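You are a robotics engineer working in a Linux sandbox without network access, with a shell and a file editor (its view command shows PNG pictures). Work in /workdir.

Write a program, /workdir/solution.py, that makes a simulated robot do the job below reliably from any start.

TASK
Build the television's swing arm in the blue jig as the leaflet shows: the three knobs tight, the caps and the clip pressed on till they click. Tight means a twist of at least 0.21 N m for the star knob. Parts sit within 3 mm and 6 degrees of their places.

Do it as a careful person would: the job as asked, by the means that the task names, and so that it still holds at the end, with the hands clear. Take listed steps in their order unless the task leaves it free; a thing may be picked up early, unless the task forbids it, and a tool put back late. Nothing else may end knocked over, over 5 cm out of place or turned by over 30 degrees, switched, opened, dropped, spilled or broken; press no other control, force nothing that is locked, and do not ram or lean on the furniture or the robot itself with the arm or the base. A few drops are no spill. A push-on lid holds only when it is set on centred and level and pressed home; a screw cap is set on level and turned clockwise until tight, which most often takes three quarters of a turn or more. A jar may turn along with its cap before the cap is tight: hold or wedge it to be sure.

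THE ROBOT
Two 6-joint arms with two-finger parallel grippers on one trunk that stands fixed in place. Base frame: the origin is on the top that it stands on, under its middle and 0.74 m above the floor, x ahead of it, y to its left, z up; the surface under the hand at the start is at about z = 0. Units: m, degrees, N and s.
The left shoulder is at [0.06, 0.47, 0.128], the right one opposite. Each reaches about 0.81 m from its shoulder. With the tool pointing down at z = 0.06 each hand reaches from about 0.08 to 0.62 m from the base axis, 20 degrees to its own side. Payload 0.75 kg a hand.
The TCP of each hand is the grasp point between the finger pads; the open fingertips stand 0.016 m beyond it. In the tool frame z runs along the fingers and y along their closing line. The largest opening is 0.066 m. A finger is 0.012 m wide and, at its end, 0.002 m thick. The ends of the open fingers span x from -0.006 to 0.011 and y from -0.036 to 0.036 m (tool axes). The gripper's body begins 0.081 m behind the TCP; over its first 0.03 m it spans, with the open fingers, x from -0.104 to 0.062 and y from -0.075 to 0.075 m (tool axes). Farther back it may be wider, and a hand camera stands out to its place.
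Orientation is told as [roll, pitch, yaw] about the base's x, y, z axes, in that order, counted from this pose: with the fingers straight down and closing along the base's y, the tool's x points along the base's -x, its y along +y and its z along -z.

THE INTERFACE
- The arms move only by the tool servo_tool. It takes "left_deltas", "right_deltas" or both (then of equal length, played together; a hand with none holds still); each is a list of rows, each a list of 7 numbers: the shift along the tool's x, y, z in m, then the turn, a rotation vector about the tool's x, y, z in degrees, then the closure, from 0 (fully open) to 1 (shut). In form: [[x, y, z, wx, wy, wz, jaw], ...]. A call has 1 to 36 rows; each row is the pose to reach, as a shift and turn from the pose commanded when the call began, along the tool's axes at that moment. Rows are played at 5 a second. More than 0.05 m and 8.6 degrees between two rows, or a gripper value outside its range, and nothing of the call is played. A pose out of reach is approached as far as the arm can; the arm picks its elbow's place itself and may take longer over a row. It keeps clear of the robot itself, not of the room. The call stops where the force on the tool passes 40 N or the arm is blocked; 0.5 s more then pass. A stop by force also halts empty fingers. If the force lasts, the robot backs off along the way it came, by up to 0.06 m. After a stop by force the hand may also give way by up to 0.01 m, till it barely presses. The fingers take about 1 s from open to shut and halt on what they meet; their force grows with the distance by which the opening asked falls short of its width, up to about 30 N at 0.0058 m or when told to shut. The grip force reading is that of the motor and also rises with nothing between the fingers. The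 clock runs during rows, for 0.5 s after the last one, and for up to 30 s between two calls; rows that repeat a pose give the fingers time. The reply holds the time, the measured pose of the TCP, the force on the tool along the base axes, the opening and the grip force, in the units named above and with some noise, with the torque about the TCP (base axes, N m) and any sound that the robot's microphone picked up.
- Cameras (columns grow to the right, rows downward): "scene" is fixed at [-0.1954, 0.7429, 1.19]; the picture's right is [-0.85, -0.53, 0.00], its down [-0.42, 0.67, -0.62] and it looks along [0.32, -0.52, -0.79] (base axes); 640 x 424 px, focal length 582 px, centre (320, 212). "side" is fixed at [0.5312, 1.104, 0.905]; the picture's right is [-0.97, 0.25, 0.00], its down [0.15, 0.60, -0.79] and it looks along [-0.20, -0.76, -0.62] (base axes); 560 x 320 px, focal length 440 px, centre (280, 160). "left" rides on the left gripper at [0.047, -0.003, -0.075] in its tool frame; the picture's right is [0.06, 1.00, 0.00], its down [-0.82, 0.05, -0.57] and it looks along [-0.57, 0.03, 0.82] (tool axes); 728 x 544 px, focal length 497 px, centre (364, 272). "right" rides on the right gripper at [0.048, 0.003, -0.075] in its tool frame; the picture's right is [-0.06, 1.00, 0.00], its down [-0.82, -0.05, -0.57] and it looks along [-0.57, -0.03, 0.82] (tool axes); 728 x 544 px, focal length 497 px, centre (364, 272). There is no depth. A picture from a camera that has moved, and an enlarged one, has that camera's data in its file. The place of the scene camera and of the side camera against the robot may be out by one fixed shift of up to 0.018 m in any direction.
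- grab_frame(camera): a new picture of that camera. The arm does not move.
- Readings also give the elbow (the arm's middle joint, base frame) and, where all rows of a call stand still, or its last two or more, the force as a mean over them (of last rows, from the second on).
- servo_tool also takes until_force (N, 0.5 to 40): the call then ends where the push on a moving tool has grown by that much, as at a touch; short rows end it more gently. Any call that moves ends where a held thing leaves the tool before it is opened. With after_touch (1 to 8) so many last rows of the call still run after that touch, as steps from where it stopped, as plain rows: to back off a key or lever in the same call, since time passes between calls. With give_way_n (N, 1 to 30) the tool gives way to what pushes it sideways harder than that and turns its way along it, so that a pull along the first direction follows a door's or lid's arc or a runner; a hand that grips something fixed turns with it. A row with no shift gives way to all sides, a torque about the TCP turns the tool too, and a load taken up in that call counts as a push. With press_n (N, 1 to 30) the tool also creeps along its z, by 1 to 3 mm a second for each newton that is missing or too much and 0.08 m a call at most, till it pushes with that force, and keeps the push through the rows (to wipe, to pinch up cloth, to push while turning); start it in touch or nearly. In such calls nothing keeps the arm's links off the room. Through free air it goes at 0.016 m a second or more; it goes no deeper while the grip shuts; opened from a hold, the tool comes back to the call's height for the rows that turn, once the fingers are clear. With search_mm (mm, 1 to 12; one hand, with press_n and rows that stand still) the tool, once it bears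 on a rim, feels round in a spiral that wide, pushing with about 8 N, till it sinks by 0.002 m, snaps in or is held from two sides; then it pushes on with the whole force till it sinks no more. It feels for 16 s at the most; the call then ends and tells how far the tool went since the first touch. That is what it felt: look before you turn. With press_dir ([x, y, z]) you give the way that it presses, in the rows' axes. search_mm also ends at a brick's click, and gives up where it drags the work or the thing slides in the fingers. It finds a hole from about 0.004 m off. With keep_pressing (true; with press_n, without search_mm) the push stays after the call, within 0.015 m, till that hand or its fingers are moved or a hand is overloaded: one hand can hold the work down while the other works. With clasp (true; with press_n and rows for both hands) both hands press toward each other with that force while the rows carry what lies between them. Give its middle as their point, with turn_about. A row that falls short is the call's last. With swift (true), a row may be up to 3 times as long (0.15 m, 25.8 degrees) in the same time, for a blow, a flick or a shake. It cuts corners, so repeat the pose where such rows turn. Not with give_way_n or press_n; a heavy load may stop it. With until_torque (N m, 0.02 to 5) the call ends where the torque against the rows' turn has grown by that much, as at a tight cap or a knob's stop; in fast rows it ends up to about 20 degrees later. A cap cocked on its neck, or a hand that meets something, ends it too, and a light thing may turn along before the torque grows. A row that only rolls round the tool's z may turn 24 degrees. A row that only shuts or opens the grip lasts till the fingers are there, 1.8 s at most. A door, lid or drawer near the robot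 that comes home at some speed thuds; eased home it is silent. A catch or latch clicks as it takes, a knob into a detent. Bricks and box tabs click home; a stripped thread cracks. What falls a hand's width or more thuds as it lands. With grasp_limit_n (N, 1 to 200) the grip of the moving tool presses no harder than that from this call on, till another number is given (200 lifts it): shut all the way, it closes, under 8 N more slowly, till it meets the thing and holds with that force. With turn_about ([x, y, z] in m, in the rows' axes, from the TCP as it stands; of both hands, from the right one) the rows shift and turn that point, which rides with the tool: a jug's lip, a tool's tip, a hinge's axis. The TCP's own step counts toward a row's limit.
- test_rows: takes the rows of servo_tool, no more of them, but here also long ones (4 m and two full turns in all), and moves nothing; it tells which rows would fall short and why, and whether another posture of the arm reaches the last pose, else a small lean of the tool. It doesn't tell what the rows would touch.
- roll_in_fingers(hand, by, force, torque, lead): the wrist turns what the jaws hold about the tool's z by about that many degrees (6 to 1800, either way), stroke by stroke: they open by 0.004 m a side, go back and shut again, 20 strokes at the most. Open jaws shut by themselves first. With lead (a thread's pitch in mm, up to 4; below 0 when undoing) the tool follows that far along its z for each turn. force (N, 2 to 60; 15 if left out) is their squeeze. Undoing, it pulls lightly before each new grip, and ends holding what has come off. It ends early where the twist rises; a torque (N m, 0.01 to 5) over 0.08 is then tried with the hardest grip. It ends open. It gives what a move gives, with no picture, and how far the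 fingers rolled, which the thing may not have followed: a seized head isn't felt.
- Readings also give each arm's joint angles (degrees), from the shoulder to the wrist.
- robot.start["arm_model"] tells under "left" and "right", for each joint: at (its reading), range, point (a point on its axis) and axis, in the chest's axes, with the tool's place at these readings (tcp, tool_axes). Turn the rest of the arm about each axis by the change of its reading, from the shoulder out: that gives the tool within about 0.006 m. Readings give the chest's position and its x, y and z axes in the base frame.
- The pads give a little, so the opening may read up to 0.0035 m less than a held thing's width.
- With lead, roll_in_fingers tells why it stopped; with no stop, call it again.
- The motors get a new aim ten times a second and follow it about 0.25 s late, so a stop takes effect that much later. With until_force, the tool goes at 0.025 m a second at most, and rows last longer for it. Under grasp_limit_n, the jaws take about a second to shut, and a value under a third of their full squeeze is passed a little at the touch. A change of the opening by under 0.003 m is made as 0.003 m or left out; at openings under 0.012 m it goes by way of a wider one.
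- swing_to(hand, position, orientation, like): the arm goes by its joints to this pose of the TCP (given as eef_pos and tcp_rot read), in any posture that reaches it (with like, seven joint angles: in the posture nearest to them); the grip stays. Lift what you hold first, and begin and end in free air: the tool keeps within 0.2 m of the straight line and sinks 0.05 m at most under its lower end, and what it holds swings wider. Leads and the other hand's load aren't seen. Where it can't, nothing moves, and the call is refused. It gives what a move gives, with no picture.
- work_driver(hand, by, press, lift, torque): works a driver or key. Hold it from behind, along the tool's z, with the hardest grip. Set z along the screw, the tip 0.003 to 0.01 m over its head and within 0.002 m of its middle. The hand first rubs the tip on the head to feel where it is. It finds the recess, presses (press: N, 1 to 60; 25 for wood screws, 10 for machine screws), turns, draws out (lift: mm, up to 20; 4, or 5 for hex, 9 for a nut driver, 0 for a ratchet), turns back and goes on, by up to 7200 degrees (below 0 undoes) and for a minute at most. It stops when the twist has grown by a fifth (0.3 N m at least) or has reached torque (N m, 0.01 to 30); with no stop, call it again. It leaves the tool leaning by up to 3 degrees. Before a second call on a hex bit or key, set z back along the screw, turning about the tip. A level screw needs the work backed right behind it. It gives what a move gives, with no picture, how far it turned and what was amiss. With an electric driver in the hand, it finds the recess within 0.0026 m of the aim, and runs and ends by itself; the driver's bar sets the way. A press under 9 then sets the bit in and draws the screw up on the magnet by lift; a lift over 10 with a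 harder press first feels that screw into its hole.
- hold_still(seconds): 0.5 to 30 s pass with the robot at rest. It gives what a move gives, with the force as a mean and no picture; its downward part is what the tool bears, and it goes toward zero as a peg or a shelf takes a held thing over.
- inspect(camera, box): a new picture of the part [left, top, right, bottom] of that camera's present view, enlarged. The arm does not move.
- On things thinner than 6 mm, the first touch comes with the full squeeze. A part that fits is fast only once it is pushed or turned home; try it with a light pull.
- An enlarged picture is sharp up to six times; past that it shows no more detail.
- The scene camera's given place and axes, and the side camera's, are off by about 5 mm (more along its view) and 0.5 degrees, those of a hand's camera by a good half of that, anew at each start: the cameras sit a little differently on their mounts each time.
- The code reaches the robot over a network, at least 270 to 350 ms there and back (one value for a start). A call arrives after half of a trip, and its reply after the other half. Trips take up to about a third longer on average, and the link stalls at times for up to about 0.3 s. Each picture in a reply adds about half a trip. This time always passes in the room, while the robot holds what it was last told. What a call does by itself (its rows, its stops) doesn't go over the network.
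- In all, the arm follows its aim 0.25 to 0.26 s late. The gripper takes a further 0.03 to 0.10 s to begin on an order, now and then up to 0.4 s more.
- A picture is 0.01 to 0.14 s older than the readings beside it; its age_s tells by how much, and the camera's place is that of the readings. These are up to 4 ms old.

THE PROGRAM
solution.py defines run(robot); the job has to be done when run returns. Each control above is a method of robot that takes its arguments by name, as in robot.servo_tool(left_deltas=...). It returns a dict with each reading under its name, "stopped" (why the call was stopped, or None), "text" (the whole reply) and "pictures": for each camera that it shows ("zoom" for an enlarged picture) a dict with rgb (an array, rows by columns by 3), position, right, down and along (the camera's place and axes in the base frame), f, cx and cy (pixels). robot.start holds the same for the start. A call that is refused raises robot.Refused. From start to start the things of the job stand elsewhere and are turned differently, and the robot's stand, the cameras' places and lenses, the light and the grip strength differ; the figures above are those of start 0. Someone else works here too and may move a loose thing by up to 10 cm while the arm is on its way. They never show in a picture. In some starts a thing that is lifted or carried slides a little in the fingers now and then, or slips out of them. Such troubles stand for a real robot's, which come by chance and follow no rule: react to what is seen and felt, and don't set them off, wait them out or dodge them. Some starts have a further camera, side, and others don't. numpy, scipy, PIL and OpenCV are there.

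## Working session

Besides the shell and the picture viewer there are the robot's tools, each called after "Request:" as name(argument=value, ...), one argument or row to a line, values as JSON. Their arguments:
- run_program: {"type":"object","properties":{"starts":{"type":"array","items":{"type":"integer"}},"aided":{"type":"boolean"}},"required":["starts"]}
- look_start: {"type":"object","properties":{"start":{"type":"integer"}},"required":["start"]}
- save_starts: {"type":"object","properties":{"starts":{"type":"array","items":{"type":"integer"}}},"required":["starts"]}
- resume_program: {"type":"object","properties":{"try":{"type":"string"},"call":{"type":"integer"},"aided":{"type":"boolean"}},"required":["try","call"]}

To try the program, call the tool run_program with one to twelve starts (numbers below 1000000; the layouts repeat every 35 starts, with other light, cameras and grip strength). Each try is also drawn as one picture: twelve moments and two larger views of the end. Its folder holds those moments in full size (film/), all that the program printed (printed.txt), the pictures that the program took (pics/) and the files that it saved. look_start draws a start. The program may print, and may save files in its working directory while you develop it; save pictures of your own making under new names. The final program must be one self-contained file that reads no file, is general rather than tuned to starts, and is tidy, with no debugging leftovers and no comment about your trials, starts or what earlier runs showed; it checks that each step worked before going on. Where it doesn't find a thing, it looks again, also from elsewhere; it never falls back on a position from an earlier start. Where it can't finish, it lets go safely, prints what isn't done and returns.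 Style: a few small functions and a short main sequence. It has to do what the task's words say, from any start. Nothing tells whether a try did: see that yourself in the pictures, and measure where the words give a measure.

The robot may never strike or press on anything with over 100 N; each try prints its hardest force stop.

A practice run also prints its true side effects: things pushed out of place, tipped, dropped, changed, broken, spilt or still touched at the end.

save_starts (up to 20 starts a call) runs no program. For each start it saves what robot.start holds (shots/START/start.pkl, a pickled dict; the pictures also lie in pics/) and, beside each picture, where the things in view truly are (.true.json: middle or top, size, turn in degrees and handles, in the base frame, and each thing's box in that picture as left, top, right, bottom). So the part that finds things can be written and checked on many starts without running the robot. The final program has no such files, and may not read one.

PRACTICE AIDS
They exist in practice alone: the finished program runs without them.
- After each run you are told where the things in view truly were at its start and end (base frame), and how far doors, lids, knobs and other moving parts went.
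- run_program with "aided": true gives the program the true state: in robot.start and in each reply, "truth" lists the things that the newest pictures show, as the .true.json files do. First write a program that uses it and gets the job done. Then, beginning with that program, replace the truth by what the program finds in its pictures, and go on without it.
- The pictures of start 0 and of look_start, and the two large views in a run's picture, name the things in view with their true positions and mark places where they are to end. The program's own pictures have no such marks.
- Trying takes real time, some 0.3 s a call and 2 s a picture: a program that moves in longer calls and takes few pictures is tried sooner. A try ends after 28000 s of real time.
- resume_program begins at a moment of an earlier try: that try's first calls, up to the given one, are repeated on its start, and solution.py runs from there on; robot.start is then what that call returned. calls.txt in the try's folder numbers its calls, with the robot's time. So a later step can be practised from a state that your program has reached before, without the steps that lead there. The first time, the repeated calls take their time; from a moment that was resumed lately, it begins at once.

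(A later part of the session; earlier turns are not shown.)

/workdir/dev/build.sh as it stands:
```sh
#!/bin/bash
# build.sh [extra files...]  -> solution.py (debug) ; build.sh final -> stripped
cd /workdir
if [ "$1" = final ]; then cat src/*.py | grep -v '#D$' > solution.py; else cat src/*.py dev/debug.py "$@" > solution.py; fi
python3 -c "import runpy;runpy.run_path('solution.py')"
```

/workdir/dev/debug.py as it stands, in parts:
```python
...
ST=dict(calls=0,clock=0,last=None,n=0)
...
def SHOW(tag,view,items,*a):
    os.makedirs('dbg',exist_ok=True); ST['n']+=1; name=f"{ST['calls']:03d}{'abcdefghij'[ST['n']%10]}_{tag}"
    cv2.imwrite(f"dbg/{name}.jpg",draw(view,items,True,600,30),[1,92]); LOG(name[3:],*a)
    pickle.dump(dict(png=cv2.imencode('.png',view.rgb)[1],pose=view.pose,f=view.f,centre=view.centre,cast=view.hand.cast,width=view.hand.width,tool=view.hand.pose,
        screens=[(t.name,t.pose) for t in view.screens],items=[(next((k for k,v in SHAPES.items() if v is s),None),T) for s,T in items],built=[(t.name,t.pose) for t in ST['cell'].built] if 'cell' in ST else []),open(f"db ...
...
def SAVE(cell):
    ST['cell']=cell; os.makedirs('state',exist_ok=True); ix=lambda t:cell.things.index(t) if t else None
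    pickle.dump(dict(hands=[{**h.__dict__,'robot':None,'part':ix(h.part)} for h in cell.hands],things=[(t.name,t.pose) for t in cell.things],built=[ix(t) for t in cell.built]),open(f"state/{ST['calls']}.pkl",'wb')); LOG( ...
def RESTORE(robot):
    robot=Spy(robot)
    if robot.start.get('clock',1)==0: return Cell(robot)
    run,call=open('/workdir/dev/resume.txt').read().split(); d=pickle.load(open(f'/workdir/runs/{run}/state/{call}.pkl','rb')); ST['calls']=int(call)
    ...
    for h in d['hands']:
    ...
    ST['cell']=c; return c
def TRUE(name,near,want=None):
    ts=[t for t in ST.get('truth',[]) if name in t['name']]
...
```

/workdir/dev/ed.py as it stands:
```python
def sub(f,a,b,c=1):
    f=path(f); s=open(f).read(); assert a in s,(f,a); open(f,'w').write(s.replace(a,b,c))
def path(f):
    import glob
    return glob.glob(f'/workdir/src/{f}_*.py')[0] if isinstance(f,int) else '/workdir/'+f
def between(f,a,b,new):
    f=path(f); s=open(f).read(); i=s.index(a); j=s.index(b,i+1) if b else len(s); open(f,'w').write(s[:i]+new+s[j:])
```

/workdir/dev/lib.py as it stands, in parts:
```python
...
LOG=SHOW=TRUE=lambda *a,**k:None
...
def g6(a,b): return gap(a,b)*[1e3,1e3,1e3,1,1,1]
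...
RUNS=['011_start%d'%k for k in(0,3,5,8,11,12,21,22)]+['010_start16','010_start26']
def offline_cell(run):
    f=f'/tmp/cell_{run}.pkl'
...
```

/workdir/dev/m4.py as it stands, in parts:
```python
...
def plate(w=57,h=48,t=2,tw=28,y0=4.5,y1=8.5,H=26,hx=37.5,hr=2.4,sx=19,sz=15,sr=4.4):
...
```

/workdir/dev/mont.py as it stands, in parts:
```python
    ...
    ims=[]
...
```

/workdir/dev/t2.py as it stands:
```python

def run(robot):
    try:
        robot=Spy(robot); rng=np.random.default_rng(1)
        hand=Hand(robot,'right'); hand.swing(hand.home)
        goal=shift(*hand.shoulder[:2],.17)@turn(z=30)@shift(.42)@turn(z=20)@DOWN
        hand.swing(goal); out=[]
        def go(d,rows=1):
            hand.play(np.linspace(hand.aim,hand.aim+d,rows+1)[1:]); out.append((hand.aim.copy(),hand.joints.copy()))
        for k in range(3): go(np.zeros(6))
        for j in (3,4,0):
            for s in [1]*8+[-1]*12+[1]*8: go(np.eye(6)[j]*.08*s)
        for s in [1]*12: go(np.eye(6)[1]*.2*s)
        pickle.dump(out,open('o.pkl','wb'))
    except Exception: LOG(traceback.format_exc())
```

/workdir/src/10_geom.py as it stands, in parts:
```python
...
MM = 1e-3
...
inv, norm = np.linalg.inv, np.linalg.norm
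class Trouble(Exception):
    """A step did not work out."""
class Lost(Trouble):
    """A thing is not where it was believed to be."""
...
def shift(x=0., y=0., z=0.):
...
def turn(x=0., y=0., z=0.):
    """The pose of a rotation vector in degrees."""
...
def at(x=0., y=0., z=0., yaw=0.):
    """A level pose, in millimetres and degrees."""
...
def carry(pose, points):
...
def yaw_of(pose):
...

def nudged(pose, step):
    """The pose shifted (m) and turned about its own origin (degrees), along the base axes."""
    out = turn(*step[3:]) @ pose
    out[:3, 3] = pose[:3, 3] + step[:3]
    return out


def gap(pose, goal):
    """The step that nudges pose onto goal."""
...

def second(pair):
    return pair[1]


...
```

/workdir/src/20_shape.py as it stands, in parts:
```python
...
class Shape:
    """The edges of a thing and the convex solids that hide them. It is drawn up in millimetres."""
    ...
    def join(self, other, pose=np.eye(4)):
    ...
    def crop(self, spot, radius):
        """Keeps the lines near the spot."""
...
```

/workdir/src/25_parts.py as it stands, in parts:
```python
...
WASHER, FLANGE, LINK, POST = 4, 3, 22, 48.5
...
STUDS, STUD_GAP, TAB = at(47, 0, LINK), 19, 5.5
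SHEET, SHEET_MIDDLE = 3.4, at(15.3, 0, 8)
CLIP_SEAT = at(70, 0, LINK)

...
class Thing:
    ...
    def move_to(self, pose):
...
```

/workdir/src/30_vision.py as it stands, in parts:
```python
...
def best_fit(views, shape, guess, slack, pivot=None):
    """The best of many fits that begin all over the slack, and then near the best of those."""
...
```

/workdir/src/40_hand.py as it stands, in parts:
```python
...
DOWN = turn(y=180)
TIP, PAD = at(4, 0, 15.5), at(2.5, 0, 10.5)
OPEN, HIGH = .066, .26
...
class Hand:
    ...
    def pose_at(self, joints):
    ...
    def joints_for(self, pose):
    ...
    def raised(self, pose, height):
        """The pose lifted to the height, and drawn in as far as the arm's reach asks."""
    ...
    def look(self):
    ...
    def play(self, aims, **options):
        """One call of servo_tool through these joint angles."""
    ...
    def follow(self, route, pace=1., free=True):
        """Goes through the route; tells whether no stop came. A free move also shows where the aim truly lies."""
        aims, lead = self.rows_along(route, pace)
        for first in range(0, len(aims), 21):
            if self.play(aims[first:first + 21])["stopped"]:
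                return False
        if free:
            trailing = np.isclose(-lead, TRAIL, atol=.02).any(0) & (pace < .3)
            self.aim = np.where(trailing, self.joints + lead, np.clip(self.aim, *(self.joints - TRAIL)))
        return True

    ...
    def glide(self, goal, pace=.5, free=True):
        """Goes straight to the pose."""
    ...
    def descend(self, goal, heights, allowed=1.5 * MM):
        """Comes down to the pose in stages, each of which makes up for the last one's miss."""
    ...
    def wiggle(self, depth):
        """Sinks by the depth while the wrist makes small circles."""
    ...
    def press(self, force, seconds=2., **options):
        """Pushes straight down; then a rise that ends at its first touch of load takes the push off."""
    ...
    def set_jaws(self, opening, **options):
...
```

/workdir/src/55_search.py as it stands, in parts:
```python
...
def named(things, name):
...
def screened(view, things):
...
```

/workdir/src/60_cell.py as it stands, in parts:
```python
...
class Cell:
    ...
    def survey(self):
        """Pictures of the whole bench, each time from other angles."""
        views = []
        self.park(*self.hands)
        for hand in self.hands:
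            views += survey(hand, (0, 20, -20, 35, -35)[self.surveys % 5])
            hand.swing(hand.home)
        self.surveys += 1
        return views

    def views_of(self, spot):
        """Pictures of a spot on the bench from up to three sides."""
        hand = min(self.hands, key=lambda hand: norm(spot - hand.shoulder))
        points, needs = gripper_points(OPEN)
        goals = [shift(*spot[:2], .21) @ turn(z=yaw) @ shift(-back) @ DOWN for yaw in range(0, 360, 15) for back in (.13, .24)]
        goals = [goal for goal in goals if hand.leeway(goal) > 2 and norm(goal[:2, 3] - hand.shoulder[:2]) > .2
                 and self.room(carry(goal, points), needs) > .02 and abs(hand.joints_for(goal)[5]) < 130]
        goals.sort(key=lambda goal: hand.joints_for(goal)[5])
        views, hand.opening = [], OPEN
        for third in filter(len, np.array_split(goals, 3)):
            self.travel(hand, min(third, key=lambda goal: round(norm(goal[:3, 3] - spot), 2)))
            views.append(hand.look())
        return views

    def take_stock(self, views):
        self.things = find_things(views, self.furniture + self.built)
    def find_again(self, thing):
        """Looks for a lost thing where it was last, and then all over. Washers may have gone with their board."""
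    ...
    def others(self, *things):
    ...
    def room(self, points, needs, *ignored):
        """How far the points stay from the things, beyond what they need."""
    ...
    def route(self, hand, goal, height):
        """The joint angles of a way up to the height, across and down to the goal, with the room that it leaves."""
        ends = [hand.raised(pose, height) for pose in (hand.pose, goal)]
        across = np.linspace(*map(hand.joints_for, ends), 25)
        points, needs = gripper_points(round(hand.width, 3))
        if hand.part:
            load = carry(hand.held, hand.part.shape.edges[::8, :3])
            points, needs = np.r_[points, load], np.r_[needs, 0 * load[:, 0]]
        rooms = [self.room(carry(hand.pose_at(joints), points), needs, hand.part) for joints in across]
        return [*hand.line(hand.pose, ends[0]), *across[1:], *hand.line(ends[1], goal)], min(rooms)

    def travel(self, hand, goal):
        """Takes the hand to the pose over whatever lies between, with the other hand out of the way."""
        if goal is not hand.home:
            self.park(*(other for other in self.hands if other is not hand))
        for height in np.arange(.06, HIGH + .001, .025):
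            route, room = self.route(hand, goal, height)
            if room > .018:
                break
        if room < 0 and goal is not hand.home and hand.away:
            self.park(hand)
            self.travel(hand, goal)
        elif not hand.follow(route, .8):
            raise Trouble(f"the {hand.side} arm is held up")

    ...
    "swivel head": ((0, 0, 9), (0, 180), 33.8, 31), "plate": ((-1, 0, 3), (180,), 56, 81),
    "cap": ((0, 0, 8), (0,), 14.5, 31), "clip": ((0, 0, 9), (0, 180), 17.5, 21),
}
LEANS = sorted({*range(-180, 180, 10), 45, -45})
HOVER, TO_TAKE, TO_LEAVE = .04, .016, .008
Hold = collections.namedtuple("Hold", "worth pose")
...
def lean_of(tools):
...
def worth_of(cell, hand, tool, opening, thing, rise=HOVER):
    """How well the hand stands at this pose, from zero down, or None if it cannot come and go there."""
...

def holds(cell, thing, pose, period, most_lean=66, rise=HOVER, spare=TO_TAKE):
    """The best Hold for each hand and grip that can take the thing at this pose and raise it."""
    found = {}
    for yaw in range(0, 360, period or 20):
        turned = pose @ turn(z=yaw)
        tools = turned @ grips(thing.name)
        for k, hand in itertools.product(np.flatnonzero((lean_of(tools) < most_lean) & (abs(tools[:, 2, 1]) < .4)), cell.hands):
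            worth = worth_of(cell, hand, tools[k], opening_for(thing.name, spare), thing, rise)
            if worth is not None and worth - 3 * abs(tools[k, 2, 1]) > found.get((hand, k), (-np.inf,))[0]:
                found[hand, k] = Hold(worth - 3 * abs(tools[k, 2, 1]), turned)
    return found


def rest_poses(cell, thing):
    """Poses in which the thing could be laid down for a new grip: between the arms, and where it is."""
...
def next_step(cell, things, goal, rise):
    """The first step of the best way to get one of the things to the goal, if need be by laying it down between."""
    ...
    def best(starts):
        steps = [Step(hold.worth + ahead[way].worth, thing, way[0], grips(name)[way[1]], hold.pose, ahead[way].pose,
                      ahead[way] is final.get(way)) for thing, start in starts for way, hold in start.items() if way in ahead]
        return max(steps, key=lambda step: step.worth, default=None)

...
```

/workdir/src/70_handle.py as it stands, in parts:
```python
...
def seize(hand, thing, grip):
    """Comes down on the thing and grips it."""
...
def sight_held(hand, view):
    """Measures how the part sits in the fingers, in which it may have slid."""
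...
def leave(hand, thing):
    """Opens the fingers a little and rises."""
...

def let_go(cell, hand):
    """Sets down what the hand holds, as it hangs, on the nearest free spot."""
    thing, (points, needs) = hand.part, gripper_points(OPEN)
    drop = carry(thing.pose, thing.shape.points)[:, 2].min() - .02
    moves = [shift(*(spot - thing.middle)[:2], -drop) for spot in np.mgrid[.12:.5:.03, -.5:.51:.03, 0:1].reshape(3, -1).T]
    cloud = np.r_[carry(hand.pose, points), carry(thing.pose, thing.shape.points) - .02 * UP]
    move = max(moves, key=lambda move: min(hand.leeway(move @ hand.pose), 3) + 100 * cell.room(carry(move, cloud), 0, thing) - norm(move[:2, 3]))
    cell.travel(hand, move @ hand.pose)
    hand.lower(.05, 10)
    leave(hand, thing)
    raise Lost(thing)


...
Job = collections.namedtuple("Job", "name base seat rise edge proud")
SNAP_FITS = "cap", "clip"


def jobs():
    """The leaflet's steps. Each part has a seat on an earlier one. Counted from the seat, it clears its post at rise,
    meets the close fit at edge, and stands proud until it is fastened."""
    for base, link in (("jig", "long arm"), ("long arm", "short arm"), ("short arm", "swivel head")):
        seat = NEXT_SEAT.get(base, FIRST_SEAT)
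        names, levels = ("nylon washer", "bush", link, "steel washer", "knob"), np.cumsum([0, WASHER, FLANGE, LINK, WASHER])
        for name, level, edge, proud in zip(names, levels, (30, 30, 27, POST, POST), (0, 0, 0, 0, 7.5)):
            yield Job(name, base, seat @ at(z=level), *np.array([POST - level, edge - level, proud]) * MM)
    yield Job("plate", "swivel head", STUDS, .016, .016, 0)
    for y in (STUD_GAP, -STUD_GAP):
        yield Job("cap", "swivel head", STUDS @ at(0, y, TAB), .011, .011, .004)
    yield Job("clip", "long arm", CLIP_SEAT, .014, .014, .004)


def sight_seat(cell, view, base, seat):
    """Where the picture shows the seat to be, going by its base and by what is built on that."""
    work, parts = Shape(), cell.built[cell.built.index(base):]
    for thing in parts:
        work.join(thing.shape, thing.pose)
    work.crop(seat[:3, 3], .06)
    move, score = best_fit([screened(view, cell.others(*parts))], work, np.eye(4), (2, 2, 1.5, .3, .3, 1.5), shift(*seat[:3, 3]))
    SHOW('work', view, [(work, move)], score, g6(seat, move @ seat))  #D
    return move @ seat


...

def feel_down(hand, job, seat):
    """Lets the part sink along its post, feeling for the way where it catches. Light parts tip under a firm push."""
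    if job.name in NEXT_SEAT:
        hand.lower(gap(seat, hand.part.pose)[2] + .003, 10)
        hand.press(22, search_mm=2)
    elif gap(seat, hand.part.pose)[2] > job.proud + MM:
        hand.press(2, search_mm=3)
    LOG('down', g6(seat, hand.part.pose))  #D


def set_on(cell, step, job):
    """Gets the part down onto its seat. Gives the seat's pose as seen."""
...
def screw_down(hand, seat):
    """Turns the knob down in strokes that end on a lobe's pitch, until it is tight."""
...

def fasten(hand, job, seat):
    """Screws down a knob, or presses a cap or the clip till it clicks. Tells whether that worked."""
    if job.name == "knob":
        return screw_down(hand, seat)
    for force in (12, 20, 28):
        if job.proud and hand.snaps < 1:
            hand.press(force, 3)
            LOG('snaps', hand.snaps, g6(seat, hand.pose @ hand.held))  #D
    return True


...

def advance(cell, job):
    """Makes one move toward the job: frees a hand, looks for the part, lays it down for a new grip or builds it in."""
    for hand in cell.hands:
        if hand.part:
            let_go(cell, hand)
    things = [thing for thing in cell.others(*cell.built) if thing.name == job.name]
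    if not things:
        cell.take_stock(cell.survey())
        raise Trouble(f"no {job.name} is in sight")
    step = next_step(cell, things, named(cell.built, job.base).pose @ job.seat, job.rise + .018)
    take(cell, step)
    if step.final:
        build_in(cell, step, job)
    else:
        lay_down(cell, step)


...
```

View /workdir/view/a.png

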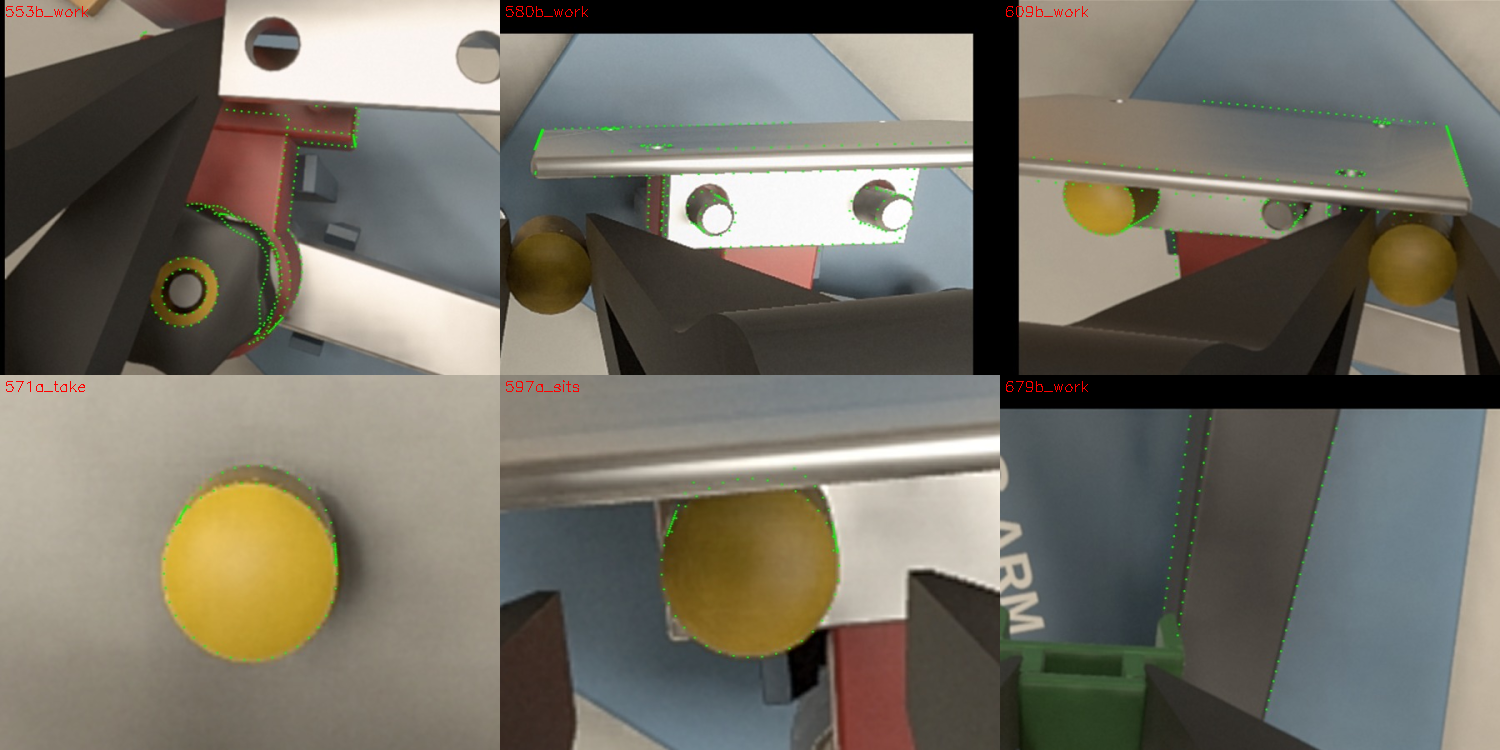

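```bash
cd /workdir/dev && python3 - <<'E'
from ed import *
sub(60,'''"cap": ((0, 0, 8), (0,), 14.5, 31), "clip": ((0, 0, 9), (0, 180), 17.5, 21),''','''"cap": ((0, 0, 8), (0,), 14.5, 31), "clip": ((0, 0, -3), (0, 180), 30.8, 31),''')
sub(60,'np.arange(.06, HIGH + .001, .025)','np.arange(.085, HIGH + .001, .025)')
sub(70,'''        yield Job("cap", "swivel head", STUDS @ at(0, y, TAB), .011, .011, .004)
    yield Job("clip", "long arm", CLIP_SEAT, .014, .014, .004)''','''        yield Job("cap", "swivel head", STUDS @ at(0, y, TAB + 2), .009, .009, .003)
    yield Job("clip", "long arm", CLIP_SEAT, .013, .013, .003)''')
sub(25,'CLIP_SEAT = at(70, 0, LINK)','CLIP_SEAT = at(70, 0, LINK + .8)')
between(70,'def sight_seat','def feel_down','''def sight_seat(cell, view, job, seat):
    """Where the picture shows the seat to be, going by its base and by what is built on that."""
    work, parts = Shape(), cell.built[cell.built.index(named(cell.built, job.base)):]
    for thing in parts:
        work.join(thing.shape, thing.pose)
    work.crop(seat[:3, 3], .036 if job.name == "cap" else .06)
    move, score = best_fit([screened(view, cell.others(*parts))], work, np.eye(4), (2, 2, 1.5, .3, .3, 1.5), shift(*seat[:3, 3]))
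    SHOW('work', view, [(work, move)], score, g6(seat, move @ seat))  #D
    return move @ seat


def line_up(cell, step, job):
    """Brings the part over its post by a look from beside it, and wiggles it on. Gives the seat's pose as seen."""
    hand, above = step.hand, shift(z=job.rise + .018) @ step.end
    asides = [at(22)] if job.name == "plate" else [at(y=-33), at(y=33)]
    cell.travel(hand, max((above @ aside @ inv(hand.held) for aside in asides), key=hand.leeway))
    view = cell.look(hand, step.thing)
    sight_held(hand, view)
    seat = sight_seat(cell, view, job, step.end)
    spare = job.rise - job.edge
    hand.descend(shift(z=job.edge + MM) @ seat @ inv(hand.held), (spare + .016, spare / 2 + .01, .005), MM)
    hand.wiggle(gap(seat, step.thing.pose)[2] - job.edge + .005)
    LOG('wiggled', g6(seat, step.thing.pose) - (0, 0, job.edge / MM, 0, 0, 0))  #D
    return seat


''')
between(70,'def fasten','def advance','''def press_home(hand, thing, grip):
    """Presses on the part with the shut fingers till it clicks. Tells whether it did."""
    tool = levelled(thing.pose) @ grip
    if hand.snaps < 1:
        hand.opening = 0
        hand.descend(shift(z=thing.pose[2, 3] + .018 - (tool @ TIP)[2, 3]) @ tool, (.014, .004))
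        for force in (20, 30):
            if hand.snaps < 1:
                hand.press(force, 3)
                LOG('snaps', hand.snaps, g6(thing.pose, hand.pose @ TIP @ DOWN))  #D
        hand.glide(hand.raised(hand.pose, hand.pose[2, 3] + HOVER))
    return hand.snaps > 0


def sight_left(cell, hand, thing, seat):
    """Looks how the part lies that was just let go on its seat. Gives its miss: aside and up in mm, and its tilt."""
    view = cell.look(hand, thing)
    guesses = [levelled(thing.pose, seat), thing.pose]
    pose, score = max((best_fit([view], thing.shape, guess, (1, 1, 3, 2, 2, 3), guess) for guess in guesses), key=second)
    SHOW('sits', view, [(thing.shape, pose)], score, g6(guesses[0], pose))  #D
    TRUE(thing.name, thing.middle, carry(seat, thing.shape.middle))  #D
    if score < .4:
        raise Lost(thing)
    thing.move_to(pose)
    return np.array([norm(gap(seat, pose)[:2]) / MM, gap(seat, pose)[2] / MM, lean_of(pose @ DOWN)])


def finish(cell, step, job, seat):
    """Fastens the part as its kind asks and lets go of it. Tells whether it is home."""
    hand, thing = step.hand, step.thing
    tight = job.name != "knob" or screw_down(hand, seat)
    leave(hand, thing)
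    miss = sight_left(cell, hand, thing, seat)
    if job.name in ("cap", "clip"):
        return all(miss < (5, 9, 12)) and press_home(hand, thing, step.grip)
    return all(miss < (3, 3, 5)) and tight


def build_in(cell, step, job):
    step.hand.snaps = 0
    seat = set_on(cell, step, job)
    for again in range(3):
        if again:
            seize(step.hand, step.thing, step.grip)
            feel_down(step.hand, job, seat)
        if finish(cell, step, job, seat):
            step.thing.move_to(levelled(step.thing.pose, step.end))
            cell.built.append(step.thing)
            SAVE(cell)  #D
            return
    raise Trouble(f"the {job.name} does not go home")


''')
sub(70,'''SNAP_FITS = "cap", "clip"
''','')
sub(10,'''def nudged(''','''def levelled(pose, place=None):
    """The pose with only its yaw left, at its own place or at that of another pose."""
    return shift(*(pose if place is None else place)[:3, 3]) @ turn(z=yaw_of(pose))


def nudged(''')
sub(70,'''def let_go(''','''def plan_turn_over(cell, plate):
    """The best hand, grip and tool poses to pinch the plate by an edge and to set it down aslant, tab up."""
    rests = [(pose, max([hold.worth for hold in holds(cell, plate, pose, 360).values()], default=-99))
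             for pose in rest_poses(cell, plate)]
    plans = []
    for hand, (angle, half), side in itertools.product(cell.hands, ((0, 48), (180, 48), (90, 57), (-90, 57)), (90, -90)):
        hinge = SHEET_MIDDLE @ turn(x=angle) @ at(z=-half)
        pinches = {skew: hinge @ at(0, 0, 2 * half - 11) @ turn(y=skew) @ turn(z=side) @ DOWN @ inv(PAD) for skew in range(0, 51, 10)}
        starts = [(plate.pose @ pinch, -(skew / 25) ** 2) for skew, pinch in pinches.items()]
        ends = [(shift(z=.002) @ pose @ hinge @ turn(y=-slant) @ inv(hinge) @ pinches[0], worth - slant / 10)
                for pose, worth in rests for slant in (28, 36, 48)]
        start = best_tool(cell, hand, plate, starts, PINCH)
        end = start and best_tool(cell, hand, plate, ends, OPEN)
        if end:
            plans.append((start.worth + end.worth, hand, pinches[0], start.pose, end.pose))
    if not plans:
        raise Trouble("no hand can turn the plate over")
    LOG('turn over', [(round(p[0], 1), p[1].side, round(lean_of(p[3])), round(lean_of(p[4]))) for p in plans])  #D
    return max(plans, key=lambda plan: plan[0])[1:]


def turn_over(cell, plate):
    """Turns a plate over that lies on its tab."""
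    hand, grip, start, end = plan_turn_over(cell, plate)
    hand.opening = PINCH
    cell.travel(hand, start @ shift(z=-HOVER))
    SHOW('pinch', cell.look(hand, plate), [(plate.shape, plate.pose)], hand.joints)  #D
    for back in (.02, 0):
        hand.glide(start @ shift(z=-back), .2)
    LOG('pinch', g6(start, hand.pose), hand.force)  #D
    if hand.set_jaws(0) < MM:
        hand.set_jaws(PINCH)
        raise Lost(plate)
    LOG('width', hand.width, g6(start, hand.pose), hand.force)  #D
    hand.part, hand.held, hand.gripped = plate, inv(grip), 0
    hand.glide(hand.raised(hand.pose, .13), .2)
    SHOW('pinched', cell.look(hand, plate), [(plate.shape, plate.pose)], hand.width)  #D
    cell.travel(hand, shift(z=HOVER) @ end)
    hand.descend(end, (.02, .006), 4 * MM)
    SHOW('slant', cell.look(hand, plate), [(plate.shape, plate.pose)], hand.width, hand.force)  #D
    hand.part = None
    hand.set_jaws(OPEN)
    hand.glide(hand.pose @ shift(z=-HOVER), .2)
    cell.find_again(plate)


def let_go(''')
sub(60,'''def holds(''','''def best_tool(cell, hand, thing, tools, opening):
    """The best Hold among the tool poses, each of which comes with a worth of its own; None if none will do."""
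    worths = [(worth_of(cell, hand, tool, opening, thing), own, tool) for tool, own in tools]
    return max((Hold(worth + own, tool) for worth, own, tool in worths if worth is not None), key=first, default=None)


def holds(''')
sub(60,'HOVER, TO_TAKE, TO_LEAVE = .04, .016, .008','HOVER, TO_TAKE, TO_LEAVE, PINCH = .04, .016, .008, .042')
sub(10,'''def second(pair):''','''def first(pair):
    return pair[0]


def second(pair):''')
sub(40,'''        for first in range(0, len(aims), 21):
            if self.play(aims[first:first + 21])["stopped"]:''','''        for row in range(0, len(aims), 21):
            if self.play(aims[row:row + 21])["stopped"]:''')
sub(70,'key=lambda plan: plan[0]','key=first')
sub(60,'key=lambda step: step.worth','key=first',5)
sub(70,'''    step = next_step(cell, things, named(''','''    if job.name == "plate" and things[0].pose[2, 0] > .3:
        return turn_over(cell, things[0])
    step = next_step(cell, things, named(''')
sub(60,'''        rooms = [self.room(carry(hand.pose_at(joints), points), needs, hand.part) for joints in across]
''','''        clouds = [carry(hand.pose_at(joints), points) for joints in across]
        rooms = [min(self.room(cloud, needs, hand.part), cloud[:, 2].min()) for cloud in clouds]
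''')
E
cat > p2.py <<'E'
import lib
from lib import *
lib.LOG=lambda *a: a[0]=='turn over' and print(*a,end=' ')
for run in sys.argv[1:] or RUNS:
    c=offline_cell(run); print('\n',run,end=' ')
    for n,job in enumerate(list(jobs())[:15]):
        goal=named(c.built,job.base).pose@job.seat; ts=[x for x in c.others(*c.built) if x.name==job.name]
        if ts: ts[0].move_to(goal); c.built.append(ts[0])
    ts=[x for x in c.things if x.name=='plate']; t=time.time()
    if ts and ts[0].pose[2,0]>.3:
        try: h,g,a,b=plan_turn_over(c,ts[0]); print(h.joints_for(a).round(),h.joints_for(b).round(),a[:3,3],b[:3,3],(b@inv(g))[2,0].round(2),end=' ')
        except Trouble as e: print(e,ts[0].middle,end=' ')
        print(round(time.time()-t),'s',end='')
E
python3 p2.py
```

```text
 011_start0 
 011_start3 
 011_start5 
 011_start8 turn over [(np.float64(-9.9), 'left', 56, 62), (np.float64(-9.8), 'left', 56, 62), (np.float64(-11.6), 'left', 46, 62), (np.float64(-10.8), 'left', 46, 62)] [  26.   43.   80.  -60.   74. -114.] [ 26.  36.  91. -70.  70.  35.] [0.5745 0.5364 0.0259] [0.5673 0.5212 0.057 ] -0.88 1 s
 011_start11 turn over [(np.float64(-10.6), 'left', 40, 62)] [-39.   7. 135.  26.  69. 143.] [ -62.   12.  136. -141.   35. -112.] [0.2678 0.4144 0.0253] [0.1875 0.0432 0.057 ] -0.88 1 s
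 011_start12 
 011_start21 
 011_start22 turn over [(np.float64(-11.4), 'left', 33, 62), (np.float64(-10.7), 'left', 33, 62), (np.float64(-10.2), 'right', 33, 62), (np.float64(-11.2), 'right', 33, 62)] [ 79.  35.  78. -30.  46.  15.] [ 120.   12.  137.  -72.   66. -125.] [0.2412 0.0813 0.051 ] [ 0.0738 -0.1438  0.057 ] -0.88 2 s
 010_start16 turn over [(np.float64(-11.2), 'right', 49, 54), (np.float64(-11.3), 'right', 49, 54), (np.float64(-11.5), 'right', 48, 62), (np.float64(-12.0), 'right', 48, 54), (np.float64(-9.3), 'right', 44, 62), (np.float64(-9.2), 'right', 44, 54)] [-29.  15. 119.  29.  81. -46.] [ 101.    2.  141. -108.   35.   43.] [ 0.3295 -0.5106  0.0483] [ 0.0904 -0.0889  0.0704] -0.81 2 s
 010_start26 
```

```bash
cd /workdir/dev && cat e0.py | head -40 && python3 - <<'E'
from ed import *
sub(60,'''            views.append(hand.look())
        return views
''','''            views.append(hand.look())
        KEEP(self, views)  #D
        return views
''')
sub(60,'''        self.surveys += 1
''','''        self.surveys += 1
        self.things and KEEP(self, views)  #D
''')
open('debug.py','a').write('''def KEEP(cell,views):
    os.makedirs('views',exist_ok=True)
    pickle.dump(dict(views=[dict(png=cv2.imencode('.png',v.rgb)[1],pose=v.pose,f=v.f,centre=v.centre,cast=v.hand.cast,width=v.hand.width,screens=[('fingers',v.screens[0].pose)]) for v in views],
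        things=[(t.name,t.pose) for t in cell.things],built=[cell.things.index(t) for t in cell.built],truth=ST.get('truth')),open(f"views/{ST['calls']}.pkl",'wb'))
''')
open('t2.py','w').write('''def run(robot):
    try:
        cell=RESTORE(robot)
        tp=[t for t in robot.start['truth'] if 'television' in t['name']][0]; LOG('TRUE',tp['centre'],tp['yaw'],tp['tilt'])
        cell.things=[t for t in cell.things if t.name!='plate']
        cell.find_again(Thing('plate',shift(*tp['centre'])@inv(SHEET_MIDDLE)))
        for _ in range(2):
            p=named(cell.things,'plate'); LOG('PLATE',p.middle,p.pose[2,:3]); TRUE('television',p.middle)
            if p.pose[2,0]<.3: break
            try: turn_over(cell,p)
            except Lost: LOG('LOST'); cell.find_again(p)
    except Exception: LOG(traceback.format_exc())
''')
E
cd .. && dev/build.sh dev/t2.py
```

```text
from lib import *
NM={'long arm':('long arm',-70),'short arm':('short arm',-55),'swivel head':('swivel head',-20.5),'flanged bush':('bush',0),'nylon washer':('nylon washer',0),'steel washer':('steel washer',0),'star knob':('knob',0)}
def truth_things(truth):
    return [(NM[t['name']][0],at(t['centre'][0]*1e3,t['centre'][1]*1e3,t['foot_top_z'][0]*1e3,t['yaw'])@at(NM[t['name']][1])) for t in truth if t['name'] in NM]
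```

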